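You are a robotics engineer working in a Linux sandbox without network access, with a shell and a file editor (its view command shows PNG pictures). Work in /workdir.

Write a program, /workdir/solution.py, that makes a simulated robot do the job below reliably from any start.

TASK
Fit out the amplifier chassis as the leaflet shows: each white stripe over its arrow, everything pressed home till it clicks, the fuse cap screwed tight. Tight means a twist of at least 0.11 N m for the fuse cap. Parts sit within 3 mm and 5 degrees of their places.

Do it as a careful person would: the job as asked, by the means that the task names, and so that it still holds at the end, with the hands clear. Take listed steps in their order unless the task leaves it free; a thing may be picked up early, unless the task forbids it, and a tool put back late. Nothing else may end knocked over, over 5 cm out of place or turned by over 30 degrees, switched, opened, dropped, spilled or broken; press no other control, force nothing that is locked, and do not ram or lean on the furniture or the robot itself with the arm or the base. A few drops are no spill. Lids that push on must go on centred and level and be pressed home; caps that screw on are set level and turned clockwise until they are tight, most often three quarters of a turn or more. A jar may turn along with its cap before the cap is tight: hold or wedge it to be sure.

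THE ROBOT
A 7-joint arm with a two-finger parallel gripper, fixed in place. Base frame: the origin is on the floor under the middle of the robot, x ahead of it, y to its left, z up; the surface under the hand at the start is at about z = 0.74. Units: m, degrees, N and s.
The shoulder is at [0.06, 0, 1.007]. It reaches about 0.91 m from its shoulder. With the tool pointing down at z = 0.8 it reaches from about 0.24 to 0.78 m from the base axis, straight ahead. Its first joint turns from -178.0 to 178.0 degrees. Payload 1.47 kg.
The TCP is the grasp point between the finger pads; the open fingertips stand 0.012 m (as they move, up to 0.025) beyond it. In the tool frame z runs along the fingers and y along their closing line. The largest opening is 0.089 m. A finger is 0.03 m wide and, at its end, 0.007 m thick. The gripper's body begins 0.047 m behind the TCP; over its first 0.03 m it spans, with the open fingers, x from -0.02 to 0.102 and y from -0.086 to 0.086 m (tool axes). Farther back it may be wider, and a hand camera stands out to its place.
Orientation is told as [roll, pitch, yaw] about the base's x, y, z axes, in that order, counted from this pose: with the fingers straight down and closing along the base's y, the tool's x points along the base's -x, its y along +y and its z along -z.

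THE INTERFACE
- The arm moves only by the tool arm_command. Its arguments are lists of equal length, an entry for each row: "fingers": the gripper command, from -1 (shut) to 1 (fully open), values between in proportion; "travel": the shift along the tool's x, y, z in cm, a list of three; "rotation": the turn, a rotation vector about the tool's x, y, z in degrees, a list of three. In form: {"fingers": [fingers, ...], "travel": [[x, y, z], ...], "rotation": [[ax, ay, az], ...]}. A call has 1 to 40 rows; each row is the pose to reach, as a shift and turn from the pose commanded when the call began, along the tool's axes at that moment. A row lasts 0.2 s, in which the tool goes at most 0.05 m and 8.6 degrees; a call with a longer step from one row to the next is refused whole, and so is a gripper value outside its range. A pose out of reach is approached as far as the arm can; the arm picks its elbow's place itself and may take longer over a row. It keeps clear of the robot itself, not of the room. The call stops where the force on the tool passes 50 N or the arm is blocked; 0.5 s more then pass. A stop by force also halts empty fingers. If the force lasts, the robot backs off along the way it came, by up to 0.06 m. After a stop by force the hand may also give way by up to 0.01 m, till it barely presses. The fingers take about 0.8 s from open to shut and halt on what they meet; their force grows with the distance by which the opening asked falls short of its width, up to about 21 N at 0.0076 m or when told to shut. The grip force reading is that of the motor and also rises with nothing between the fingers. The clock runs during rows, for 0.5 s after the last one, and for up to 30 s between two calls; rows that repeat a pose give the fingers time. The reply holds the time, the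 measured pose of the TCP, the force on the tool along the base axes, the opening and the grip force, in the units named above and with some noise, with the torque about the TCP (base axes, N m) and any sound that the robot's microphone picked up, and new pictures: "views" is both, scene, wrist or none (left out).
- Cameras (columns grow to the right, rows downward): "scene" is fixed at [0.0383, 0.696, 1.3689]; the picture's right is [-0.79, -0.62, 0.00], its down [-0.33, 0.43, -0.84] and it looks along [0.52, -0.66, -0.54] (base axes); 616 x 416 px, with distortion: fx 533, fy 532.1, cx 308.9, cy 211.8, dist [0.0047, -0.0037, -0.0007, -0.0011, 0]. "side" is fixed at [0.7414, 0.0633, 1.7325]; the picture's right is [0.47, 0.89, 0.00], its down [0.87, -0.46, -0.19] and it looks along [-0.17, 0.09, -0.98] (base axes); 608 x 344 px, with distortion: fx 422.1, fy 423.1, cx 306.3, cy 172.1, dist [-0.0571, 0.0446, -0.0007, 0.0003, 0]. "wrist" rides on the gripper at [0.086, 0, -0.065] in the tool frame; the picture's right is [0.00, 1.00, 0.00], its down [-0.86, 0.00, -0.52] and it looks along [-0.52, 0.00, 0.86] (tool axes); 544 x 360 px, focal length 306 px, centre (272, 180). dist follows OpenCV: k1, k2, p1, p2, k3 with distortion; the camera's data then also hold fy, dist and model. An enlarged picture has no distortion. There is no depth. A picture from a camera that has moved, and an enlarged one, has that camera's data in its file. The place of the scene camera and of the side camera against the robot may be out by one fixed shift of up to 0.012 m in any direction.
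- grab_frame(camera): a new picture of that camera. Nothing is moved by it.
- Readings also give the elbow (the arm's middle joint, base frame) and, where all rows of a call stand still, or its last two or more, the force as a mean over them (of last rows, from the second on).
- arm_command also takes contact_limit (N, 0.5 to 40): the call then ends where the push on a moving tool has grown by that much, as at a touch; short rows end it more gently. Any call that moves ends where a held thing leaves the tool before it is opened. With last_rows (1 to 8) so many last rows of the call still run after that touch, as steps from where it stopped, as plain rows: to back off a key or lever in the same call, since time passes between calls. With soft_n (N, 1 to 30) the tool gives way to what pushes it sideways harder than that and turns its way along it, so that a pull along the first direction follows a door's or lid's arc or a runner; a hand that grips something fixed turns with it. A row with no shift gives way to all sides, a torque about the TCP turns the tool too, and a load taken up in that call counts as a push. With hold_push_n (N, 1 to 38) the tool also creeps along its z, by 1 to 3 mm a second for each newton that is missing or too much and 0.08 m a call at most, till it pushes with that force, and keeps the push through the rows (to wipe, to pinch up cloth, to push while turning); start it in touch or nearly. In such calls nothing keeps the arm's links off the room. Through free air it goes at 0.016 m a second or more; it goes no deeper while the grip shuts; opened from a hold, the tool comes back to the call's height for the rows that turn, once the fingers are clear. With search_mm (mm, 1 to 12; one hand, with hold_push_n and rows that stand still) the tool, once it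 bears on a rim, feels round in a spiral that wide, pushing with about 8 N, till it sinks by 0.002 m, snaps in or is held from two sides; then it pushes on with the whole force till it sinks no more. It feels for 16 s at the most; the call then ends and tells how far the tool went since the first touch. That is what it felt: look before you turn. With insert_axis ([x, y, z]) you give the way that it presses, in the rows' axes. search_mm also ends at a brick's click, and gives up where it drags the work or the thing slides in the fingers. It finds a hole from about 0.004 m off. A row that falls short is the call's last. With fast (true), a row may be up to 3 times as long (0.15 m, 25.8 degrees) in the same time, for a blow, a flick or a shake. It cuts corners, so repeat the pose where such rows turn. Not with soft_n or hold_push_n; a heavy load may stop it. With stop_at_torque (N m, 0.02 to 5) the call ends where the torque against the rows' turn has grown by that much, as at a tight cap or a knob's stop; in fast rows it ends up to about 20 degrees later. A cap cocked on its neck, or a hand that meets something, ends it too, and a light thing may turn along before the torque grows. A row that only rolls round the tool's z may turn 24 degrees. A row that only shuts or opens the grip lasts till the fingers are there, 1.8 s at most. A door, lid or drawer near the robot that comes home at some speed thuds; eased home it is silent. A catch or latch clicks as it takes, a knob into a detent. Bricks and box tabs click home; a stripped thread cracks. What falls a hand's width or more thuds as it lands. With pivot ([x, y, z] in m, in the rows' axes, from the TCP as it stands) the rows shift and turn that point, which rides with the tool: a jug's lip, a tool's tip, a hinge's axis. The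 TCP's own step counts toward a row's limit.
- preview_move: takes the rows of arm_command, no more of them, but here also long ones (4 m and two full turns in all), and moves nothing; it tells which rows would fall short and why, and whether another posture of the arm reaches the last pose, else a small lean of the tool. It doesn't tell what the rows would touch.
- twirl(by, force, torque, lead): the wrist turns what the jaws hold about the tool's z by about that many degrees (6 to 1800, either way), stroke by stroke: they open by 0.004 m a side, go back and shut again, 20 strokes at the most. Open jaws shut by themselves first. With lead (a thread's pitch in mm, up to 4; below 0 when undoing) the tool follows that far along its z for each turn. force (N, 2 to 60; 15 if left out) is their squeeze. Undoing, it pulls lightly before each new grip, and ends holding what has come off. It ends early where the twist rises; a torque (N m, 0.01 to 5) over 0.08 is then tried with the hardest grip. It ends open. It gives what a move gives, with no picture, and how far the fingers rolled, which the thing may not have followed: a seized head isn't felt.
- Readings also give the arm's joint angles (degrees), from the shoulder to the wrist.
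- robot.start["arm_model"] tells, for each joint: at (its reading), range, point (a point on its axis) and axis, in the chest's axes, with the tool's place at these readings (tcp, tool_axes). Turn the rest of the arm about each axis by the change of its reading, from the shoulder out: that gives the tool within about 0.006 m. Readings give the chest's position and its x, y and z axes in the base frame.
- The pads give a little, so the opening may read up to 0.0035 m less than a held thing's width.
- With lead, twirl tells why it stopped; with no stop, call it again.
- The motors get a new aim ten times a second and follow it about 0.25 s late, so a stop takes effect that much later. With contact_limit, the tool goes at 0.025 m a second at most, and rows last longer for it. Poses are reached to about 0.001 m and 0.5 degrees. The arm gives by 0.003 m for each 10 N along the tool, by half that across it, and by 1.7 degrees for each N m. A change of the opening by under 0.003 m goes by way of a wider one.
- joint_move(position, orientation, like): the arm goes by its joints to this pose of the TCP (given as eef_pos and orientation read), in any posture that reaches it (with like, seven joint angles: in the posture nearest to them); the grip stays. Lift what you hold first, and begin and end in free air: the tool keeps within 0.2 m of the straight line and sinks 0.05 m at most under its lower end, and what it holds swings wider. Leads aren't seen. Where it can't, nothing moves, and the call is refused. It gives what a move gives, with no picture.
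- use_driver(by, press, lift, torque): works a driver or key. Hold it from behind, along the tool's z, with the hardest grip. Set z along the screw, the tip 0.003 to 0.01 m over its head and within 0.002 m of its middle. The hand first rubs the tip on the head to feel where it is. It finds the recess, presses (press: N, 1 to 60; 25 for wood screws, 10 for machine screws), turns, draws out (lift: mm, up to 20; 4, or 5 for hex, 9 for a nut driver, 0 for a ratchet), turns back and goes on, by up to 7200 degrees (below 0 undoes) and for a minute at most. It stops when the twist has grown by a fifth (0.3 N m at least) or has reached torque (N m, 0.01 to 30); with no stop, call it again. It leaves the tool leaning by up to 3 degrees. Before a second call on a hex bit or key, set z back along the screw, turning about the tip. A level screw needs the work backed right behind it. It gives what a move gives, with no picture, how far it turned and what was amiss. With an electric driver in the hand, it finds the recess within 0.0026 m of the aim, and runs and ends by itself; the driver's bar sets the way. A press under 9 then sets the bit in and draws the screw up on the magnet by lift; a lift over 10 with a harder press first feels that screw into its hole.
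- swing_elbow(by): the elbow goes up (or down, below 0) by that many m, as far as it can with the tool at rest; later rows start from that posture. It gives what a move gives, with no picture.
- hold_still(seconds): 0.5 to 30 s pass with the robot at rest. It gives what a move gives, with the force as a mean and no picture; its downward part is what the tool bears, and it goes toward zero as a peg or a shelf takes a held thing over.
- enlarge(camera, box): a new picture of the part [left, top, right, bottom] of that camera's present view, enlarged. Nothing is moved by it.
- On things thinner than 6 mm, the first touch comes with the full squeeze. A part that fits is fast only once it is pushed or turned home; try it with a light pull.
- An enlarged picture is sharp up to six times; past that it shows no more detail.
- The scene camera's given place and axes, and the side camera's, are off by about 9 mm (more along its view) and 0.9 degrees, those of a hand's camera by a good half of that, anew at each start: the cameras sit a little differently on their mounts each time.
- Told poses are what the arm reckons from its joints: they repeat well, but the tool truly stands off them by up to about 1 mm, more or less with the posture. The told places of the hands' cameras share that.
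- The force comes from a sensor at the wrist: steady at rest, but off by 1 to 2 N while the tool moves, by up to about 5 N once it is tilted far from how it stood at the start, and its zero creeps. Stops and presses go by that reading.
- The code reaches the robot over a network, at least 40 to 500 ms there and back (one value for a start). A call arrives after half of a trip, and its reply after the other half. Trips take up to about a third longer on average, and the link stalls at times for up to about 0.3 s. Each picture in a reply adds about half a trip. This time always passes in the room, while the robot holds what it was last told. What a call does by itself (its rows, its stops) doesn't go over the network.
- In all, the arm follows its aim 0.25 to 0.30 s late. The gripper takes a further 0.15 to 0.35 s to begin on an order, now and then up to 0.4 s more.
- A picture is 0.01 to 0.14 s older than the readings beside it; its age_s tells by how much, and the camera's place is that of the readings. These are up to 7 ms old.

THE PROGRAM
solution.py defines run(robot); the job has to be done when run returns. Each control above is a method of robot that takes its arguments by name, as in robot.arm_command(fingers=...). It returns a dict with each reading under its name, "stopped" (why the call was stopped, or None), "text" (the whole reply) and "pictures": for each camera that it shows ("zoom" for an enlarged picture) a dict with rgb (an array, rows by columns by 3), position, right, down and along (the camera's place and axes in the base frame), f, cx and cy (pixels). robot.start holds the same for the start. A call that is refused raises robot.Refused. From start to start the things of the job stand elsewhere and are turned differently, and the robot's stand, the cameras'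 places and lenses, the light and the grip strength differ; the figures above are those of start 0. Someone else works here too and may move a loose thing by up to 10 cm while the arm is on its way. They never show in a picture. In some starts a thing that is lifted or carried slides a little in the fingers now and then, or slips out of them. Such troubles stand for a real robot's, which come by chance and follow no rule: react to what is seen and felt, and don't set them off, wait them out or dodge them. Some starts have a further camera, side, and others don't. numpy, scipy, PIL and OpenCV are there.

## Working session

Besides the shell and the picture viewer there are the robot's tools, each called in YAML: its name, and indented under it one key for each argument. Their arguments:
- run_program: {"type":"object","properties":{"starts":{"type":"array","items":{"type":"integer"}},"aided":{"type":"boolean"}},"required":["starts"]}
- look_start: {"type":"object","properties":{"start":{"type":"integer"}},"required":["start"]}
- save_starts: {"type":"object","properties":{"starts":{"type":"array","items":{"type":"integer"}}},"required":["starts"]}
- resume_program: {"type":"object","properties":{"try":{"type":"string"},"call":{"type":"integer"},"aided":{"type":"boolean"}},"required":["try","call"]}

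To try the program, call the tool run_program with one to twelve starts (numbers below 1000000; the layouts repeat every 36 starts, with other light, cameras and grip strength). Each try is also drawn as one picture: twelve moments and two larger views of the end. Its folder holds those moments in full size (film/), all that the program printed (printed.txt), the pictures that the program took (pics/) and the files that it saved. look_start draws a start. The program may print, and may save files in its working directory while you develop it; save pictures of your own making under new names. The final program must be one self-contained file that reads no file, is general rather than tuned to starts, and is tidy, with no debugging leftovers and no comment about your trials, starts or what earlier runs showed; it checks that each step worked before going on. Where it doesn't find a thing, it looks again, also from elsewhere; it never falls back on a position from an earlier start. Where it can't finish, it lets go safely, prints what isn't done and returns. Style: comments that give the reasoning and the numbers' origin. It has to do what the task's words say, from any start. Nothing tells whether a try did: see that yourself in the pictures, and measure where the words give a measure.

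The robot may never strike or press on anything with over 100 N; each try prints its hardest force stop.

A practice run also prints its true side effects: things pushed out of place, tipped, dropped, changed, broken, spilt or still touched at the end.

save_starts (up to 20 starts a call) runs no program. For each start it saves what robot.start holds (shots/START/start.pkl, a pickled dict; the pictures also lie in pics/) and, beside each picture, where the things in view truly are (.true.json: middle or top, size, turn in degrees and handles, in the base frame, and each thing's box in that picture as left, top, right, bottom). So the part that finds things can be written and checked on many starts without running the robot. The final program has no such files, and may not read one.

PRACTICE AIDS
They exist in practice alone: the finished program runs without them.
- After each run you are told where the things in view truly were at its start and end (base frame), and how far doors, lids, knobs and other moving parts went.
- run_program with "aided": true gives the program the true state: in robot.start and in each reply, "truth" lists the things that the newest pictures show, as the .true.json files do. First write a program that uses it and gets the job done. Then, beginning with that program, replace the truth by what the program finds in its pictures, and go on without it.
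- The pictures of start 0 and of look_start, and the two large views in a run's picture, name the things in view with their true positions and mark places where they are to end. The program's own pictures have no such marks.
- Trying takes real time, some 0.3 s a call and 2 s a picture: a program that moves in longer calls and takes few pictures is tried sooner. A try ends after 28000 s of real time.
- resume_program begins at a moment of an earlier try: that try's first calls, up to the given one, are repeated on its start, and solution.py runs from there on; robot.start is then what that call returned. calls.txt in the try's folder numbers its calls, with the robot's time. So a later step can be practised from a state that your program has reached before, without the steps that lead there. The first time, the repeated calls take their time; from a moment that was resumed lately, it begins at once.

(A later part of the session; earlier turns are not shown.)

run_program:
  starts: [0,1,2,3,5,7]
  aided: true

```text
start 0: the program ran to its end; ended at 1049 s after 410 calls; force stops 0; side effects: none; picture: runs/018_start0/film.png
truly, at the start (base frame, m): amplifier chassis middle [0.56, 0.103, 0.798], turned -90.0 degrees; fuse middle [0.42, 0.318, 0.759], turned 87.0 degrees; short valve middle [0.434, -0.044, 0.755], turned -2.0 degrees; short valve middle [0.37, 0.227, 0.776], turned 93.0 degrees; tall valve middle [0.712, 0.389, 0.756], turned -100.0 degrees; tall valve middle [0.354, -0.148, 0.755], turned 87.0 degrees; rectifier valve middle [0.706, 0.042, 0.756], turned -5.0 degrees; capacitor can middle [0.554, -0.14, 0.787], turned -114.0 degrees; valve shield middle [0.38, 0.097, 0.779], turned 4.0 degrees; fuse cap middle [0.439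, 0.019, 0.752], turned -149.0 degrees; valve stand middle [0.554, -0.14, 0.749], turned -92.0 degrees; valve stand middle [0.52, 0.313, 0.749], turned -93.0 degrees
truly, at the end (base frame, m): amplifier chassis middle [0.56, 0.103, 0.798], turned -90.0 degrees; short valve middle [0.529, 0.163, 0.835], turned -90.0 degrees; short valve middle [0.529, 0.228, 0.835], turned -90.0 degrees; tall valve middle [0.529, 0.043, 0.846], turned -90.0 degrees; tall valve middle [0.529, 0.103, 0.846], turned -90.0 degrees; rectifier valve middle [0.529, -0.017, 0.841], turned -90.0 degrees; capacitor can middle [0.609, 0.161, 0.842], turned -90.0 degrees; valve shield middle [0.529, 0.228, 0.837], turned -176.0 degrees; fuse cap middle [0.609, 0.228, 0.823], turned -119.0 degrees; valve stand middle [0.555, -0.139, 0.749], turned -92.0 degrees; leaflet middle [0.857, 0.069, 0.873], turned -90.0 degrees; valve stand middle [0.52, 0.313, 0.749], turned -93.0 degrees
calls 410 pics 124 cpu 115 []

start 1: the program ran to its end; ended at 986 s after 436 calls; force stops 0; side effects: none; picture: runs/018_start1/film.png
truly, at the start (base frame, m): amplifier chassis middle [0.517, -0.136, 0.798], turned -90.0 degrees; fuse middle [0.407, 0.081, 0.759], turned 90.0 degrees; short valve middle [0.359, -0.419, 0.776], turned 19.0 degrees; short valve middle [0.627, 0.153, 0.776], turned -107.0 degrees; tall valve middle [0.342, -0.069, 0.756], turned -87.0 degrees; tall valve middle [0.478, -0.451, 0.755], turned -91.0 degrees; rectifier valve middle [0.466, 0.154, 0.756], turned 84.0 degrees; capacitor can middle [0.477, -0.345, 0.787], turned -110.0 degrees; valve shield middle [0.342, -0.264, 0.779], turned -68.0 degrees; fuse cap middle [0.374, -0.126, 0.752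], turned -119.0 degrees; valve stand middle [0.507, 0.081, 0.749], turned -90.0 degrees; blue power lead middle [0.445, 0.281, 0.742]; blue power plug middle [0.558, 0.255, 0.746], turned -90.0 degrees; blue power plug middle [0.558, 0.307, 0.746], turned -90.0 degrees; red patch lead middle [0.427, 0.392, 0.743]; red patch plug middle [0.553, 0.366, 0.747], turned -90.0 degrees
truly, at the end (base frame, m): amplifier chassis middle [0.517, -0.136, 0.798], turned -90.0 degrees; short valve middle [0.486, -0.076, 0.835], turned -90.0 degrees; short valve middle [0.486, -0.011, 0.835], turned -90.0 degrees; tall valve middle [0.486, -0.136, 0.846], turned -90.0 degrees; tall valve middle [0.485, -0.196, 0.846], turned -90.0 degrees; rectifier valve middle [0.485, -0.256, 0.841], turned -89.0 degrees; capacitor can middle [0.566, -0.078, 0.842], turned -90.0 degrees; valve shield middle [0.486, -0.011, 0.837], turned 112.0 degrees; fuse cap middle [0.566, -0.011, 0.823], turned 61.0 degrees; valve stand middle [0.477, -0.345, 0.749], turned -88.0 degrees; leaflet middle [0.844, -0.094, 0.873], turned -100.0 degrees; valve stand middle [0.507, 0.081, 0.749], turned -90.0 degrees
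calls 436 pics 126 cpu 116 ['223:the shield did not go into the socket']

start 2: the program ran to its end; ended at 1048 s after 418 calls; force stops 0; side effects: none; picture: runs/018_start2/film.png
truly, at the start (base frame, m): amplifier chassis middle [0.58, -0.18, 0.798], turned -86.0 degrees; fuse middle [0.419, 0.048, 0.759], turned 87.0 degrees; short valve middle [0.42, -0.301, 0.776], turned -83.0 degrees; short valve middle [0.408, 0.165, 0.776], turned -39.0 degrees; tall valve middle [0.365, -0.037, 0.756], turned -42.0 degrees; tall valve middle [0.415, -0.167, 0.756], turned 3.0 degrees; rectifier valve middle [0.395, -0.094, 0.755], turned 118.0 degrees; capacitor can middle [0.612, -0.495, 0.757], turned 176.0 degrees; valve shield middle [0.331, -0.307, 0.779], turned -57.0 degrees; fuse cap middle [0.325, 0.118, 0.752], turned 74.0 degrees; valve stand middle [0.519, 0.043, 0.749], turned -93.0 degrees; blue power lead middle [0.445, 0.231, 0.742]; blue power plug middle [0.558, 0.205, 0.746], turned -90.0 degrees
truly, at the end (base frame, m): amplifier chassis middle [0.58, -0.18, 0.798], turned -86.0 degrees; short valve middle [0.545, -0.122, 0.835], turned -86.0 degrees; short valve middle [0.541, -0.058, 0.835], turned -86.0 degrees; tall valve middle [0.407, -0.027, 0.756], turned 134.0 degrees; tall valve middle [0.549, -0.182, 0.846], turned -87.0 degrees; rectifier valve middle [0.394, -0.092, 0.756], turned 118.0 degrees; capacitor can middle [0.625, -0.119, 0.842], turned -86.0 degrees; valve shield middle [0.541, -0.058, 0.837], turned 111.0 degrees; fuse cap middle [0.621, -0.053, 0.823], turned -26.0 degrees; valve stand middle [0.518, 0.043, 0.749], turned -93.0 degrees; valve stand middle [0.548, -0.402, 0.749],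 turned -92.0 degrees; blue power lead middle [0.445, 0.231, 0.742]; blue power plug middle [0.558, 0.205, 0.746], turned -90.0 degrees
calls 418 pics 144 cpu 190 ['116:the capacitor slipped out of the fingers', '190:the capacitor slipped out of the fingers', '418:the tall valve slipped out of the fingers']

start 3: the program ran to its end; ended at 167 s after 100 calls; force stops 0; side effects: none; picture: runs/018_start3/film.png
truly, at the start (base frame, m): amplifier chassis middle [0.602, 0.298, 0.798], turned -43.0 degrees; fuse middle [0.294, 0.35, 0.759], turned 136.0 degrees; short valve middle [0.593, -0.044, 0.776], turned 148.0 degrees; short valve middle [0.474, 0.244, 0.776], turned 73.0 degrees; tall valve middle [0.388, 0.281, 0.756], turned -173.0 degrees; tall valve middle [0.771, 0.03, 0.756], turned -137.0 degrees; rectifier valve middle [0.45, 0.099, 0.756], turned -138.0 degrees; capacitor can middle [0.528, 0.158, 0.757], turned 1.0 degrees; valve shield middle [0.525, 0.02, 0.779], turned 11.0 degrees; fuse cap middle [0.342, 0.506, 0.752], turned 26.0 degrees
truly, at the end (base frame, m): amplifier chassis middle [0.602, 0.298, 0.798], turned -43.0 degrees; fuse middle [0.294, 0.35, 0.759], turned 136.0 degrees; short valve middle [0.593, -0.044, 0.776], turned 148.0 degrees; short valve middle [0.474, 0.244, 0.776], turned 73.0 degrees; tall valve middle [0.388, 0.281, 0.756], turned -173.0 degrees; tall valve middle [0.771, 0.03, 0.756], turned -137.0 degrees; rectifier valve middle [0.45, 0.099, 0.756], turned -138.0 degrees; capacitor can middle [0.528, 0.158, 0.757], turned 1.0 degrees; valve shield middle [0.525, 0.02, 0.779], turned 11.0 degrees; fuse cap middle [0.342, 0.506, 0.752], turned 26.0 degrees; leaflet middle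 [0.779, 0.497, 0.873], turned -39.0 degrees; valve stand middle [0.363, 0.422, 0.749], turned -44.0 degrees; blue power plug middle [0.285, 0.575, 0.746], turned -45.0 degrees; blue power plug middle [0.248, 0.611, 0.746], turned -45.0 degrees
calls 100 pics 47 cpu 54 ['57:the fuse is not where it was thought to be', '1676, in fit_part\n    r=_fp(views,kind,guess,*a); _D.fit=(r[1],guess,r[0]); return r\n  File "solution.py", line 511, in fit_part\n    slopes, errors, clear, grain = map(np.concatenate, (slopes, errors, clear, grain))\n    ^^^^^^^^^^^^^^^^^^^^^^^^^^^^\nValueError: need at least one array to concatenate\n']

start 5: the program ran to its end; ended at 168 s after 70 calls; force stops 0; side effects: none; picture: runs/018_start5/film.png
truly, at the start (base frame, m): amplifier chassis middle [0.446, 0.313, 0.798], turned -40.0 degrees; fuse middle [0.195, 0.38, 0.759], turned 135.0 degrees; short valve middle [0.639, 0.337, 0.776], turned -34.0 degrees; short valve middle [0.161, 0.448, 0.776], turned -94.0 degrees; tall valve middle [0.26, 0.248, 0.756], turned -72.0 degrees; tall valve middle [0.614, 0.031, 0.756], turned -137.0 degrees; rectifier valve middle [0.313, 0.603, 0.756], turned 120.0 degrees; capacitor can middle [0.662, 0.077, 0.757], turned -25.0 degrees; valve shield middle [0.368, 0.181, 0.779], turned -127.0 degrees; fuse cap middle [0.136, 0.33, 0.752], turned 31.0 degrees; valve stand middle [0.582, 0.108, 0.749], turned -47.0 degrees
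truly, at the end (base frame, m): amplifier chassis middle [0.446, 0.313, 0.798], turned -40.0 degrees; fuse middle [0.195, 0.38, 0.759], turned 135.0 degrees; short valve middle [0.639, 0.337, 0.776], turned -34.0 degrees; short valve middle [0.161, 0.448, 0.776], turned -94.0 degrees; tall valve middle [0.26, 0.248, 0.756], turned -72.0 degrees; tall valve middle [0.614, 0.031, 0.756], turned -137.0 degrees; rectifier valve middle [0.313, 0.603, 0.756], turned 120.0 degrees; capacitor can middle [0.662, 0.077, 0.757], turned -25.0 degrees; valve shield middle [0.368, 0.181, 0.779], turned -127.0 degrees; fuse cap middle [0.136, 0.33, 0.752], turned 31.0 degrees; leaflet middle [0.592, 0.59, 0.873], turned -48.0 degrees; valve stand middle [0.582, 0.108, 0.749], turned -47.0 degrees; valve stand middle [0.266, 0.451, 0.749], turned -45.0 degrees
calls 70 pics 30 cpu 52 ['59:there is no way to move the fuse', '65:there is no way to move the fuse', '70:there is no way to move the fuse']

start 7: the program ran to its end; ended at 900 s after 387 calls; force stops 0; side effects: none; picture: runs/018_start7/film.png
truly, at the start (base frame, m): amplifier chassis middle [0.623, 0.351, 0.798], turned -37.0 degrees; short valve middle [0.396, 0.2, 0.776], turned 23.0 degrees; short valve middle [0.217, 0.445, 0.776], turned -48.0 degrees; tall valve middle [0.378, 0.305, 0.756], turned 55.0 degrees; tall valve middle [0.553, 0.101, 0.756], turned -97.0 degrees; rectifier valve middle [0.283, 0.354, 0.756], turned -126.0 degrees; capacitor can middle [0.716, 0.038, 0.757], turned -31.0 degrees; valve shield middle [0.486, 0.253, 0.779], turned 32.0 degrees; fuse cap middle [0.52, 0.205, 0.752], turned -67.0 degrees; valve stand middle [0.73, 0.129, 0.749], turned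 -45.0 degrees
truly, at the end (base frame, m): amplifier chassis middle [0.623, 0.351, 0.798], turned -37.0 degrees; short valve middle [0.556, 0.362, 0.835], turned -37.0 degrees; short valve middle [0.504, 0.401, 0.835], turned -37.0 degrees; tall valve middle [0.604, 0.326, 0.846], turned -37.0 degrees; tall valve middle [0.652, 0.29, 0.846], turned -37.0 degrees; rectifier valve middle [0.7, 0.254, 0.841], turned -37.0 degrees; capacitor can middle [0.605, 0.425, 0.842], turned -37.0 degrees; valve shield middle [0.504, 0.401, 0.837], turned 56.0 degrees; fuse cap middle [0.552, 0.465, 0.823], turned 19.0 degrees; valve stand middle [0.729, 0.129, 0.749], turned -45.0 degrees; leaflet middle [0.793, 0.527, 0.873], turned -46.0 degrees
calls 387 pics 124 cpu 117 ['275:the tall valve has moved']
```

```bash
cd /workdir; for d in runs/018_*; do echo $d; grep -h "!!\|==" $d/log.txt | cut -c1-100 | tail -4; done
```

```text
runs/018_start0
 200  544 p66 [679 70] == step shield
 224  601 p73 [741 76] == step tall valve
 271  722 p85 [839 86] == step tall valve
 322  846 p99 [946 98] == step rectifier
runs/018_start1
 223  551 p70 !! put the shield did not go into the socket
 253  608 p79 [775 81] == step tall valve
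 318  741 p92 [895 91] == step tall valve
 364  837 p105 [991 101] == step rectifier
runs/018_start2
 340  854 p121 [961 171] == step shield
 363  914 p128 [1020 177] == step tall valve
 406 1018 p141 [1108 187] == step tall valve
 418 1048 p144 !! go the tall valve slipped out of the fingers
runs/018_start3
  53   78 p24 [195 49] == step fuse
  57  116 p26 !! locate the fuse is not where it was thought to be
runs/018_start5
  52   80 p24 [175 49] == step fuse
  59  127 p26 !! carry there is no way to move the fuse
  65  152 p28 !! carry there is no way to move the fuse
  70  168 p30 !! carry there is no way to move the fuse
runs/018_start7
 221  543 p75 [704 78] == step tall valve
 268  640 p88 [797 89] == step tall valve
 275  658 p91 !! approach the tall valve has moved
 320  760 p104 [905 102] == step rectifier
```

```bash
cd /workdir && grep -h "probe\|feel\|grip\|sight\|twirl" runs/018_start0/log.txt | cut -c11-150 | sed 's/  */ /g' | head -75
```

```text
p28 grip share 0.49 foot [ 0. -0. -0.3] [-0. -0.3 -0. ] err[0.9 0.8 0.5] tilt 0.2/1
p29 sight [0.4 0. 0. ] 
p29 probe aim [0. 0.] at [ 0.1 0.2 -0.1] F [-0.1 0. 0.2] stop 
p29 feel holder True probes 1.0
p35 grip share 0.53 foot [-0. -0. -0.7] [-0. 0.1 0. ] err[-0.8 1. -0.3] tilt 0.2/0
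p36 sight [ 0.3 -0.1 0. ] 
p36 probe aim [0. 0.] at [-0.4 0.3 -0. ] F [-0.7 0. 0.1] stop 
p36 feel thread True probes 1.0
p39 twirl ['fingers rolled: 720.0', 'strokes: 5'] [45.2, 34.3, -27.4, 95.2, 18.1, 54.6, 116.6]
p39 twirl ['fingers rolled: 369.0', 'strokes: 4', 'stopped: the twist at the wrist rose to the torque asked for'] [33.2, 31.9, -12.5, 95.
p44 grip share 0.59 foot [ 0.5 -0. 0.1] [-0. -0.5 -0. ] err[-0.9 1.4 -0.1] tilt 0.1/0 stripe 0.5
p45 sight [0.3 0.3 0. ] 
p45 probe aim [0. 0.] at [-0.1 0. -0.2] F [-0.3 0.4 -1.4] stop click
p45 feel socket True probes 1.0
p51 grip share 0.65 foot [ 1.7 -0. 0.5] [-0. -2.1 0. ] err[ 0.3 -0.9 -0.3] tilt 0.1/0 stripe 0.2
p52 sight [0. 0.5 0. ] 
p52 probe aim [0. 0.] at [ 0.4 -1.4 0.7] F [ 1. -1.7 0.8] stop 
p52 feel socket True probes 1.0
p52 probe aim [ 0.4 -1.4] at [ 0.7 -2. -0.4] F [-1.1 -3.5 1.2] stop click
p58 grip share 0.85 foot [-0.1 -0. -0.9] [-0. 0.8 0. ] err[-0.7 0.2 0.7] tilt 0.1/0
p59 sight [-0.7 -0.2 -0. ] 0.93
p59 probe aim [0. 0.] at [-0. 0.4 1.2] F [-0.1 1.2 -1.3] stop 
p59 feel hole True probes 1.0
p63 grip share 0.83 foot [ 1.4 0. -0.2] [ 0. -2.1 0. ] err[-0.2 0.5 -0.2] tilt 0.2/0 stripe 0.1
p64 sight [0.1 0.3 0. ] 
p64 probe aim [0. 0.] at [-0.1 -0.3 -0.4] F [ 0. 0.3 -0.9] stop click
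p64 feel socket True probes 1.0
p70 grip share 0.65 foot [-0.8 0. -0.1] [-0. 1. -0.] err[-0.1 -0.1 -0.9] tilt 0.4/0
p71 sight [0. 0. 0.] 
p71 probe aim [0. 0.] at [ 0.6 -1. -0. ] F [ 0.9 -0.7 -1.4] stop click
p71 feel socket True probes 1.0
p77 grip share 0.72 foot [-0.2 -0.1 -0. ] [0. 0.4 0. ] err[-0.5 0.4 0.5] tilt 0.0/0
p78 sight [-0.3 -0. 0. ] 0.89
p78 probe aim [0. 0.] at [ 0.6 -0.1 0.7] F [-0.3 1.1 -1.7] stop 
p78 feel hole True probes 1.0
p82 grip share 0.78 foot [ 2.2 -0. 0.4] [ 0. -2.4 -0. ] err[0.3 0.1 0. ] tilt 0.3/0 stripe -0.1
p83 sight [0.2 0.5 0. ] 
p83 probe aim [0. 0.] at [ 0.3 -1.7 -0.5] F [ 0.5 -3. -1.2] stop click
p83 feel socket True probes 1.0
p89 grip share 0.61 foot [-0.1 -0. -1.1] [-0. 0.5 0. ] err[-0.8 -0.6 0.9] tilt 0.1/1
p90 sight [0.3 0.3 0. ] 0.64
p90 probe aim [0. 0.] at [ 0.2 -0.1 0.7] F [ 0.2 1.6 -1.3] stop 
p90 feel hole True probes 1.0
p96 grip share 0.73 foot [ 1. 0. -1.1] [ 0. -1.6 0. ] err[ 0.2 0.4 -0.5] tilt 0.3/0 stripe -0.1
p97 sight [ 0.1 -0.1 0. ] 
p97 probe aim [0. 0.] at [ 0.1 -0.4 -0.4] F [ 1.3 -0.1 -2.5] stop click
p97 feel socket True probes 1.0
p103 grip share 0.59 foot [-0.1 -0. 0.5] [ 0. 0.1 -0. ] err[-0.4 0.3 0.6] tilt 90.0/92 dir 0.9
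p104 sight [0. 0. 0.] 
p104 probe aim [0. 0.] at [0.5 0.1 1.1] F [ 0.5 0.2 -0.6] stop 
p104 feel mat True probes 1.0
p108 grip share 0.79 foot [-0.1 -0. -0. ] [ 0. 0.5 -0. ] err[-0.2 0.5 1.2] tilt 0.2/1
p109 sight [-0.4 0.7 0. ] 0.94
p109 probe aim [0. 0.] at [ 0.3 -0. 1.2] F [-0.3 0.7 -1.7] stop 
p109 feel hole True probes 1.0
p116 grip share 0.64 foot [ 1.4 0. -0.8] [ 0. -2. 0.] err[ 0. 0.4 -0.5] tilt 0.2/0
p117 sight [ 1. 0.9 -0. ] 0.88
p117 probe aim [0. 0.] at [-0.1 -0.3 0.2] F [-0.3 0.2 -0.1] stop 
p117 feel hole True probes 1.0
p121 grip share 0.59 foot [ 1.2 -0. -1.3] [-0. -2. -0.] err[-0.8 -0.4 -0.3] tilt 0.1/0 stripe -0.1
p122 sight [ 0.3 -0. 0. ] 
p122 probe aim [0. 0.] at [-0.1 -0.5 -0.3] F [ 1.2 0.2 -3. ] stop click
p122 feel socket True probes 1.0
```

```bash
cd /workdir && sed -n '/== step capacitor/,/== step short/p' runs/018_start2/log.txt | cut -c1-190| sed 's/  */ /g'; tail -6 runs/018_start2/log.txt | cut -c1-220; grep -h "grip" runs/018_start2/log.txt | cut -c1-130
```

```text
 104 308 p39 [418 67] == step capacitor
 108 319 p41 locate capacitor sc 0.80 0.36 err[-0.3 1.5 0.8] tilt 91.1/90 dir -0.4 [ 612. -494. 758.]
 108 319 p41 plan 12.0 pick 0.8 lean 110 mat [702. 158. 757.]
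 113 331 p42 approach share 0.67 [-0.3 -1. -0. ] err[-0.6 0.5 0.8] tilt 91.1/90 dir -0.4 open 14 miss [-0.2 -0.4 0.5] [-26.2 71. -30.4 47.2 14.5 55.7 52.5]
 115 335 p42 picked w 34.6
 116 338 p42 arm_command ['stopped in row 9: the held thing left the tool; the commanded pose is now the measured one'] [-2.1, 47.4, -35.8, 64.6, 11.2, 59.0, 59.8]
 116 338 p42 !! go the capacitor slipped out of the fingers
 118 345 p42 swing_elbow [] [-42.7, -49.1, -11.4, 150.1, -15.8, 48.5, 12.6]
 159 401 p63 [565 115] stock [('capaci', 93), ('rectif', 89), ('short ', 0), ('shield', 0), ('tall v', 89), ('tall v', 90), ('short ', 29)] missing [] 2
 163 442 p65 locate capacitor sc 0.75 0.33 err[0.2 0.9 0.5] tilt 90.7/90 dir -0.4 [ 664. -502. 757.]
 163 442 p65 plan 12.6 pick 1.1 lean 130 mat [512. 134. 757.]
 165 449 p65 swing_elbow [] [-24.3, 62.0, -21.4, 63.5, -16.8, 27.5, 56.5]
 168 454 p66 approach share 0.78 [-0.5 0.4 0. ] err[-0.3 1.3 0.5] tilt 90.7/90 dir -0.4 open 14 miss [-0.2 -0.1 0.5] [-25.2 66.9 -20.8 61.6 -19. 24.9 59.9]
 170 458 p66 picked w 33.8
 172 466 p66 swing_elbow [] [40.4, 21.7, -29.1, 144.3, -21.8, -25.7, 25.2]
 173 466 p67 grip share 0.84 foot [-0.1 0. 0.2] [ 0. 0.1 -0. ] err[-0.7 -0.8 1.2] tilt 90.1/89 dir -1.1
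 174 466 p68 sight [0. 0. 0.] 
 177 472 p68 probe aim [0. 0.] at [ 0.1 -0.4 0.4] F [-0.9 0. 0.1] stop 
 177 472 p68 feel mat True probes 1.0
 183 483 p70 locate capacitor sc 0.64 0.27 err[-1.5 1.3 0.1] tilt 89.7/90 dir 0.2 [555. 139. 757.]
 183 483 p70 plan 7.7 pick 1.8 lean 75 hole [ 458. -397. 744.]
 187 494 p71 approach share 0.59 [ 0.4 -0.4 -0. ] err[-1.1 0.9 0.1] tilt 89.7/90 dir 0.2 open 14 miss [-0.2 0.1 0.5] [-14.7 39.7 31.6 98.7 -11.7 62.1 3.7]
 189 498 p71 picked w 33.8
 190 501 p71 arm_command ['stopped in row 12: the held thing left the tool; the commanded pose is now the measured one'] [-74.7, 40.3, 42.1, 90.0, 20.0, 82.0, -81.5]
 190 501 p71 !! go the capacitor slipped out of the fingers
 192 508 p71 swing_elbow [] [-87.3, -52.9, 22.9, 148.7, 30.4, 53.6, -23.8]
 195 512 p72 swing_elbow [] [-80.1, -54.6, 26.3, 149.0, 35.1, 54.5, -27.3]
 198 516 p73 swing_elbow [] [-78.2, -59.0, 32.3, 147.5, 44.1, 61.1, -34.4]
 201 520 p74 swing_elbow [] [-75.8, -65.6, 36.2, 146.7, 52.6, 69.1, -41.5]
 204 524 p75 swing_elbow [] [-72.2, -71.3, 38.5, 145.4, 58.8, 77.3, -46.5]
 207 528 p76 swing_elbow [] [-69.7, -79.4, 39.6, 144.3, 65.4, 87.7, -50.5]
 210 532 p77 swing_elbow [] [-65.6, -86.2, 38.8, 143.7, 70.2, 97.1, -54.2]
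 213 537 p78 swing_elbow [] [-42.4, -14.3, 46.9, 122.1, 19.1, 37.7, -13.5]
 240 574 p92 [751 149] stock [('rectif', 89), ('short ', 1), ('shield', 0), ('capaci', 89), ('tall v', 90), ('tall v', 89), ('short ', 0)] missing [] 2
 244 608 p94 locate capacitor sc 0.79 0.30 err[-0.8 1.2 -2.1] tilt 90.4/90 dir 0.5 [511. 34. 773.]
 244 608 p94 plan 5.0 pick 1.2 lean 45 hole [618. 38. 744.]
 249 621 p95 approach share 0.39 [-0.1 -0.5 0. ] err[-0.9 0.8 -2.1] tilt 90.4/90 dir 0.5 open 14 miss [ 0.1 -0. 0.2] [-10.1 48.9 37.3 89.8 -44.6 97.6 -12. ]
 251 626 p95 picked w 34.6
 253 634 p95 swing_elbow [] [-32.3, 18.2, 32.9, 127.1, -132.3, 11.8, 127.6]
 254 634 p96 grip share 0.48 foot [-0.2 0. -0.8] [-0. 0.4 0. ] err[ 2.2 0.4 -0.3] tilt 0.4/0
 255 634 p97 sight [ 0.3 -0.1 0. ] 0.60
 258 642 p97 probe aim [0. 0.] at [ 0.1 -0.1 -0.2] F [-0.5 -0.3 0. ] stop 
 258 642 p97 feel hole True probes 1.0
 266 665 p99 stripe -33.1 c0.95 facing -12
 266 665 p99 stripe 169.7 c0.02 facing 108
 266 665 p99 locate capacitor sc 0.52 err[-0.5 0.6 -0.5] tilt 0.0/0 stripe -0.1 aligned [616. 39. 786.]
 266 665 p99 plan 0.2 pick 0.2 lean 0 socket [ 625. -118. 800.]
 270 680 p100 approach share 0.62 [ 0.2 0.3 -0. ] err[-0.3 1. -0.5] tilt 0.0/0 open 14 miss [ 0. 0.1 -0.1] [-16.2 30.3 22.6 106.1 -15.6 46.9 -39.8]
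 272 684 p100 picked w 34.6
 274 687 p101 grip share 0.60 foot [ 0.3 -0.1 0.1] [-0. -0.4 -0. ] err[-0.2 0.7 -0.7] tilt 0.3/1 stripe -0.4
 275 687 p102 sight [-0.4 -0.3 0. ] 
 278 695 p102 probe aim [0. 0.] at [ 0.8 0. -0.6] F [ 2. -0.6 -1.7] stop click
 278 695 p102 feel socket True probes 1.0
 285 716 p104 stripe 0.5 c0.88 facing 11
 285 716 p104 stripe 184.9 c0.26 facing 117
 285 716 p104 locate capacitor sc 0.57 err[-0.2 0.1 -1.1] tilt 0.0/0 stripe 0.2 aligned [ 625. -119. 841.]
 285 716 p104 home True [-0.2 0.5 -1.1] turn 0.5
 285 716 p104 [846 158] == step short valve
 410 1028 p143 plan 7.9 pick 3.8 lean 55 hole [ 458. -397.  744.]
 415 1042 p144 approach share 0.86 [-0.4 -1.  -0. ] err[-0.8 -0.3 -0.2] tilt 90.6/91 dir 0.1 open 14 miss [ 0.5 -0.1  0. ] [-39.3  -4.9  16.2 164.2  78.5  35.5  37. ]
 417 1046 p144 picked w 30.2
 418 1048 p144    arm_command ['heard: thud', 'stopped in row 8: the held thing left the tool; the commanded pose is now the measured one'] [-47.5, -19.6, 16.8, 161.8, 50.0, 32.6, 46.7]
 418 1048 p144 !! go the tall valve slipped out of the fingers
 418 1048 p144 aborted
  63  148 p28 grip share 0.45 foot [-0.  -0.  -0.5] [-0.  -0.2  0. ] err[ 0.2  1.1 -0.6] tilt 0.2/1
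  86  197 p35 grip share 0.32 foot [-0.1 -0.  -0.4] [ 0.   0.8 -0. ] err[-0.2  0.1 -0.5] tilt 0.1/0
 173  466 p67 grip share 0.84 foot [-0.1  0.   0.2] [ 0.   0.1 -0. ] err[-0.7 -0.8  1.2] tilt 90.1/89 dir -1.1
 254  634 p96 grip share 0.48 foot [-0.2  0.  -0.8] [-0.   0.4  0. ] err[ 2.2  0.4 -0.3] tilt 0.4/0
 274  687 p101 grip share 0.60 foot [ 0.3 -0.1  0.1] [-0.  -0.4 -0. ] err[-0.2  0.7 -0.7] tilt 0.3/1 stripe -0.4
 302  762 p109 grip share 0.84 foot [ 1.6 -0.   0.1] [ 0.  -2.2  0. ] err[0.8 0.9 0. ] tilt 0.1/0 stripe -0.3
 330  832 p118 grip share 0.80 foot [ 1.2  0.1 -0.6] [ 0.  -2.1  0. ] err[-0.2  0.5 -0.4] tilt 0.2/1 stripe -0.0
 353  890 p125 grip share 0.54 foot [ 0.1 -0.1 -0.2] [ 0.  -0.3 -0. ] err[ 0.1  0.6 -0.8] tilt 0.3/0
 376  946 p132 grip share 0.88 foot [0.1 0.  0.5] [-0.   0.2  0. ] err[ 0.5  0.3 -0.1] tilt 0.2/0
 396  997 p138 grip share 0.76 foot [ 2.   0.  -0.1] [ 0.  -2.2  0. ] err[ 0.9 -0.1 -0.5] tilt 0.2/0 stripe 0.7
```

```bash
cd /workdir && ls && wc -l src/*.py exp/dbg.py && cat mk.sh && cat src/a_base.py src/b_model.py
```

```text
_x.py
ba.py
dev.py
exp
explib.py
log.txt
mk.sh
mont.py
ov.py
pics
px
runs
shots
showg.py
sol.py
solution.py
src
start0
sub.py
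t_bench.py
t_cal.py
t_col.py
t_dbg.py
t_fit.py
t_geo.py
t_plan.py
t_rel.py
t_s2.py
t_search.py
t_str.py
tmp
tools_montage.py
truth.py
  120 src/a_base.py
  153 src/b_model.py
  156 src/c_view.py
  241 src/d_part.py
   84 src/d_relief.py
  157 src/e_arm.py
  200 src/f_plan.py
  157 src/g_bench.py
  362 src/h_job.py
   85 exp/dbg.py
 1715 total
#!/bin/bash
# solution.py = all of src + optional experiment files
cd /workdir; cat src/*.py "$@" > /workdir/solution.py
import functools
import itertools
import re

import cv2
import numpy as np
from scipy import ndimage
from scipy.optimize import least_squares
from scipy.spatial import KDTree
from scipy.spatial.transform import Rotation

TABLE = 0.74
UP = np.array([0.0, 0.0, 1.0])


# ---------------------------------------------------------------- geometry

def unit(v):
    v = np.asarray(v, float)
    return v / np.maximum(np.linalg.norm(v, axis=-1, keepdims=True), 1e-12)


def pose(position=(0, 0, 0), turn=(0, 0, 0)):
    """A 4 x 4 pose, or a stack of them, from a position and a rotation vector in degrees."""
    position, turn = np.broadcast_arrays(np.array(position, float), np.array(turn, float))
    T = np.tile(np.eye(4), turn.shape[:-1] + (1, 1))
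    T[..., :3, :3] = Rotation.from_rotvec(np.radians(turn).reshape(-1, 3)).as_matrix().reshape(turn.shape + (3,))
    T[..., :3, 3] = position
    return T


def spin(degrees):
    return pose(turn=np.multiply.outer(degrees, UP))


def frame(origin, z, x=(0.8, 0.6, 0.01)):
    """The pose with this origin and z axis whose x axis is nearest to x."""
    z = unit(z)
    y = unit(np.cross(z, x))
    T = np.eye(4)
    T[:3] = np.c_[np.cross(y, z), y, z, origin]
    return T


def turn_of(T):
    return Rotation.from_matrix(T[..., :3, :3]).as_rotvec(degrees=True)


def apply(T, points):
    """The points as seen from outside the pose T; a stack of poses gives a stack of point sets."""
    points = np.asarray(points)
    if T.ndim == 2:
        return points @ T[:3, :3].T + T[:3, 3]
    return points @ T[:, :3, :3].transpose(0, 2, 1) + T[:, None, :3, 3]


def raised(T, height):
    return pose(np.multiply.outer(height, UP)) @ T


def heading(degrees):
    angle = np.radians(degrees)
    return np.stack([np.cos(angle), np.sin(angle), 0 * angle], -1)


def bearing(v):
    return np.degrees(np.arctan2(v[..., 1], v[..., 0]))


def tilt_of(T):
    """The angle between a pose's z axis and straight up."""
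    return np.degrees(np.arccos(np.clip(T[..., 2, 2], -1, 1)))


def wrap(degrees):
    return (degrees + 180) % 360 - 180


def circle(radius, z, count=32):
    return radius * heading(np.arange(count) * 360 / count) + z * UP


def corners(low, high):
    return np.array(list(itertools.product(*zip(low, high))))


def box_skin(box, step):
    """Points at most this far apart on all faces of a box, given by its low and high corner."""
    sides = [np.linspace(low, high, int((high - low) / step) + 2) for low, high in zip(*box)]
    points = np.stack(np.meshgrid(*sides), -1).reshape(-1, 3)
    return points[((points == box[0]) | (points == box[1])).any(1)]


def box_distance(where, box, points):
    local = apply(inv(where), points)
    return norm(local - np.clip(local, *box), axis=-1)


def lattice(half_x, half_y, step):
    """A level grid of points round the origin: rows along y, columns along x."""
    x, y = np.meshgrid(*(np.arange(-round(h / step), round(h / step) + 1) * step for h in (half_x, half_y)))
    return np.stack([x, y, 0 * x], -1)


def ramp(value, zero, one):
    return np.clip((value - zero) / (one - zero), 0, 1)


def vertex(before, at, after):
    """Where the parabola through three neighbouring values peaks, in steps from the middle one."""
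    return np.clip(0.5 * (before - after) / np.minimum(before - 2 * at + after, -1e-9), -0.5, 0.5)


def best_of(entries):
    """The entry whose first item is greatest."""
    return max(entries, key=lambda entry: entry[0])


inv = np.linalg.inv
norm = np.linalg.norm


# ---------------------------------------------------------------- the hand

# The hand camera in the tool frame: at the told place, looking 31 degrees in towards the fingers.
CAMERA = frame((0.086, 0, -0.065), (-0.5156, 0, 0.8568), (0, 1, 0))
FULL_OPENING = 0.089
PAD_HALF, PAD_BACK = 0.016, -0.017


def fingertip(opening):
    """How far the fingertips stand beyond the TCP; the fingers swing on links, so it varies."""
    return np.interp(opening, (0, 0.015, 0.032, 0.045, 0.06, 0.089), (0.0238, 0.025, 0.0246, 0.023, 0.0204, 0.0115))


def finger_boxes(opening):
    """Both fingers as boxes (low corner, high corner) in the tool frame: tip, shank and knuckle."""
    y, tip = opening / 2, fingertip(opening)
    one = [((-PAD_HALF, y, tip - 0.009), (PAD_HALF, y + 0.007, tip)),
           ((-PAD_HALF, y, tip - 0.042), (PAD_HALF, y + 0.0135, tip - 0.009)),
           ((-PAD_HALF, y + 0.003, tip - 0.058), (PAD_HALF, y + 0.018, tip - 0.040))]
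    return one + [((low[0], -high[1], low[2]), (high[0], -low[1], high[2])) for low, high in one]


def hand_points(opening):
    """Points all over the hand. All but the fingers is taken a few millimetres larger than it measures."""
    body = [((-0.027, -0.056, -0.075), (0.027, 0.056, -0.046)),  # the palm
            ((-0.040, -0.056, -0.160), (0.040, 0.056, -0.075)),
            ((-0.061, -0.030, -0.124), (-0.040, 0.030, -0.078)),  # the plug on its back
            ((0.067, -0.018, -0.103), (0.113, 0.018, -0.057)),  # the camera and its bracket
            ((0.040, -0.014, -0.135), (0.075, 0.014, -0.088))]
    wrist = ((-0.048, -0.048, -0.29), (0.048, 0.048, -0.16))
    # Each finger hangs on links that run out to a corner and from there back to the body.
    corner = [np.interp(opening, (0, 0.032, 0.06, 0.089), way) for way in ((0.06, 0.072, 0.082, 0.091),
                                                                          (-0.04, -0.046, -0.056, -0.068))]
    link = np.vstack([np.linspace((opening / 2 + 0.018, -0.022), corner, 8), np.linspace(corner, (0.06, -0.11), 6)])
    links = [[(x, side * y, z) for y, z in link] for x in (-0.013, 0, 0.013) for side in (-1, 1)]
    return np.vstack([box_skin(box, 0.008) for box in finger_boxes(opening)] + [box_skin(box, 0.018) for box in body]
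                     + [box_skin(wrist, 0.03)] + links)


# ---------------------------------------------------------------- the work

# The chassis frame: origin on the table under its middle, x to the right as seen from the knobs, y to the
# back. All sizes here were measured by triangulation with the hand camera. Every arrow points along -y.
SOCKET_TOP = 0.072
SOCKETS = np.array([(x, y, SOCKET_TOP) for x, y in
                    [(-0.058, 0.04), (-0.125, -0.04), (-0.06, -0.04), (0, -0.04), (0.06, -0.04), (0.12, -0.04)]])
HOLDER = np.array([-0.125, 0.04, 0.0775])
CHASSIS_BOXES = [((-0.16, -0.082, 0), (0.16, 0.078, 0.055)),  # the case
                 ((-0.10, -0.098, 0), (0.03, -0.082, 0.04)),  # its knobs
                 ((-0.006, 0.016, 0), (0.046, 0.072, 0.102)),  # the two transformers
                 ((0.072, 0.010, 0), (0.146, 0.075, 0.116))]
CHASSIS_BOXES += [((x - 0.016, y - 0.016, 0), (x + 0.016, y + 0.016, z)) for x, y, z in SOCKETS]
CHASSIS_BOXES += [(HOLDER * (1, 1, 0) - (0.009, 0.009, 0), HOLDER + (0.009, 0.009, 0))]

# The frame of a wooden stand is in its top face, with y along it.
STAND_HALF, STAND_TOP = (0.027, 0.135), 0.018
STAND_BOX = ((-STAND_HALF[0], -STAND_HALF[1], -STAND_TOP), (*STAND_HALF, 0))


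class Kind:
    """A kind of part. All are round about their z axis, with the origin at the foot.

    bands: from the foot up, each a colour and its outline as (height, radius) pairs in mm.
    top: the colour seen from above, and the radii (mm) of the flat circles there.
    grip: the stretch of heights (mm) that the pads may hold.
    stripe: a stretch of heights (mm) over which it bears a white stripe, which is then on its +x side.
    """

    def __init__(self, name, bands, top, grip, stripe=()):
        self.name, self.keyed, self.grip, self.stripe = name, bool(stripe), np.array(grip) / 1000, np.array(stripe) / 1000
        self.bands = [(colour, np.array(outline) / 1000) for colour, outline in bands]
        self.top, *self.discs = top[0], *(radius / 1000 for radius in top[1:])
        self.profile = np.vstack([outline for _, outline in self.bands])
        self.length, self.radius = self.profile.max(0)
        self.width = 2 * self.radius_at(self.grip.mean())
        # The edges that show in a picture are the silhouettes of these point sets.
        shapes = [outline[:2] if colour == "pins" else outline for colour, outline in self.bands]
        shapes += [[(self.length, radius)] for radius in self.discs]
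        self.shapes = [np.vstack([circle(r, z, 48) for z, r in outline]) for outline in shapes]

    def radius_at(self, height):
        return np.interp(height, *self.profile.T, left=0, right=0)

    def middle(self, where):
        return apply(where, self.length / 2 * UP)

    def distance(self, where, points):
        """How far points are outside the cylinder round the part."""
        local = apply(inv(where), points)
        sideways, along = norm(local[..., :2], axis=-1) - self.radius, abs(local[..., 2] - self.length / 2) - self.length / 2
        return np.hypot(np.maximum(sideways, 0), np.maximum(along, 0))

    def skin(self, step):
        """Points about this far apart all over the part, ends included."""
        rings = [(z, self.radius_at(z)) for z in np.linspace(0, self.length, int(self.length / step) + 2)]
        rings += [(z, r) for z, end in self.profile[[0, -1]] for r in np.arange(0, end, step)]
        return np.vstack([circle(r, z, int(2 * np.pi * r / step) + 2) for z, r in rings])

    def foot_height(self, tilt):
        """How high the foot is over a level surface on which the part rests at this tilt."""
        return (self.profile @ (-np.cos(np.radians(tilt)), np.sin(np.radians(tilt)))).max()


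def valve(name, colour, length, radius):
    glass = [(31.5, radius), (length - 10, radius), (length - 6, radius - 1.3)]
    dome = [glass[-1], (length - 3, 0.7 * radius), (length - 1, 0.42 * radius), (length, 1)]
    bands = [PINS, (colour, BASE), ("glass", glass), ("mirror", dome)]
    return Kind(name, bands, ("dome",), (34, length - 9), (16, 28))


PINS = ("pins", [(0, 4), (3.9, 4), (4, 10), (13.5, 10)])
BASE, PIN_LENGTH = [(13.5, 16), (31.5, 16)], 0.0135
FUSE = Kind("fuse", [("mirror", [(0, 3.2), (6, 3.2)]), ("white", [(6, 3), (26, 3)]), ("mirror", [(26, 3.2), (32, 3.2)])],
            ("metal", 3.2), (20, 32))
CAP = Kind("fuse cap", [("shade", [(0, 12.5), (24.5, 12.5)])], ("slate", 12.5), (6, 24.5))
CAPACITOR = Kind("capacitor", [PINS, ("blue", BASE), ("blue", [(31.5, 17), (84, 17)])], ("metal", 15.2), (34, 83),
                 (36, 76))
SHORT = valve("short valve", "red", 71.3, 14.5)
TALL = valve("tall valve", "black", 93.3, 15)
RECTIFIER = valve("rectifier", "yellow", 83.3, 15)
SHIELD = Kind("shield", [("mirror", [(0, 20.3), (77, 20.3)])], ("steel", 20, 8), (25, 77))



def stand_with(holes):
    """A stand is fitted to pictures like a part, as a flat thing that consists of its edges alone."""
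    kind = Kind("stand", [("wood", [(0, 11)])], ("wood",), (0, 0))
    kind.holes = np.outer(holes, (0, 1, 0))
    kind.shapes = [corners(*STAND_BOX), corners(*STAND_BOX) * (1, 1, 0)] + list(kind.shapes[0] + kind.holes[:, None])
    return kind


# One stand is divided into three places, the other into four, of which the last is a small hole for the fuse.
PLAIN_STAND, FUSE_STAND = stand_with((-0.09, 0, 0.09)), stand_with((-0.1005, -0.0335, 0.0335))
FUSE_IN_STAND = pose((0, 0.1005, -0.015))

# Colours as ranges of brightness, greenness and warmth (see tones) relative to the mat. They cover 95 % of what
# each surface was measured to show under warm, cool, bright and dim light.
COLOURS = {"red": ((-1.6, 0.7), (-2, -0.25), (0.5, 3)),
           "yellow": ((-1, 1.1), (0.12, 2), (0.85, 3)),
           "blue": ((-1, 0.8), (-0.4, -0.03), (-3, -0.4)),
           "black": ((-2.5, 0.15), (-0.2, -0.075), (-0.05, 0.2)),
           "shade": ((-3, -0.7), (-0.2, 0.05), (-0.1, 0.3)),
           "slate": ((-0.8, 0.45), (-0.2, -0.085), (0, 0.12)),
           "glass": ((-0.05, 0.55), (-0.16, -0.065), (0.03, 0.25)),
           "dome": ((-0.9, 0.8), (-0.2, -0.1), (-0.4, 0.05)),
           "steel": ((0.3, 2), (-0.2, -0.07), (-0.3, 0.25)),
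           "metal": ((-0.5, 2), (-0.2, -0.07), (-0.3, 0.3)),
           "white": ((0.4, 2), (-0.15, -0.06), (-0.1, 0.26)),
           "wood": ((-0.6, 1.2), (-0.07, 0.12), (0.42, 0.8)),
           "mat": ((-1.5, 0.4), (-0.035, 0.08), (-0.12, 0.12))}
```

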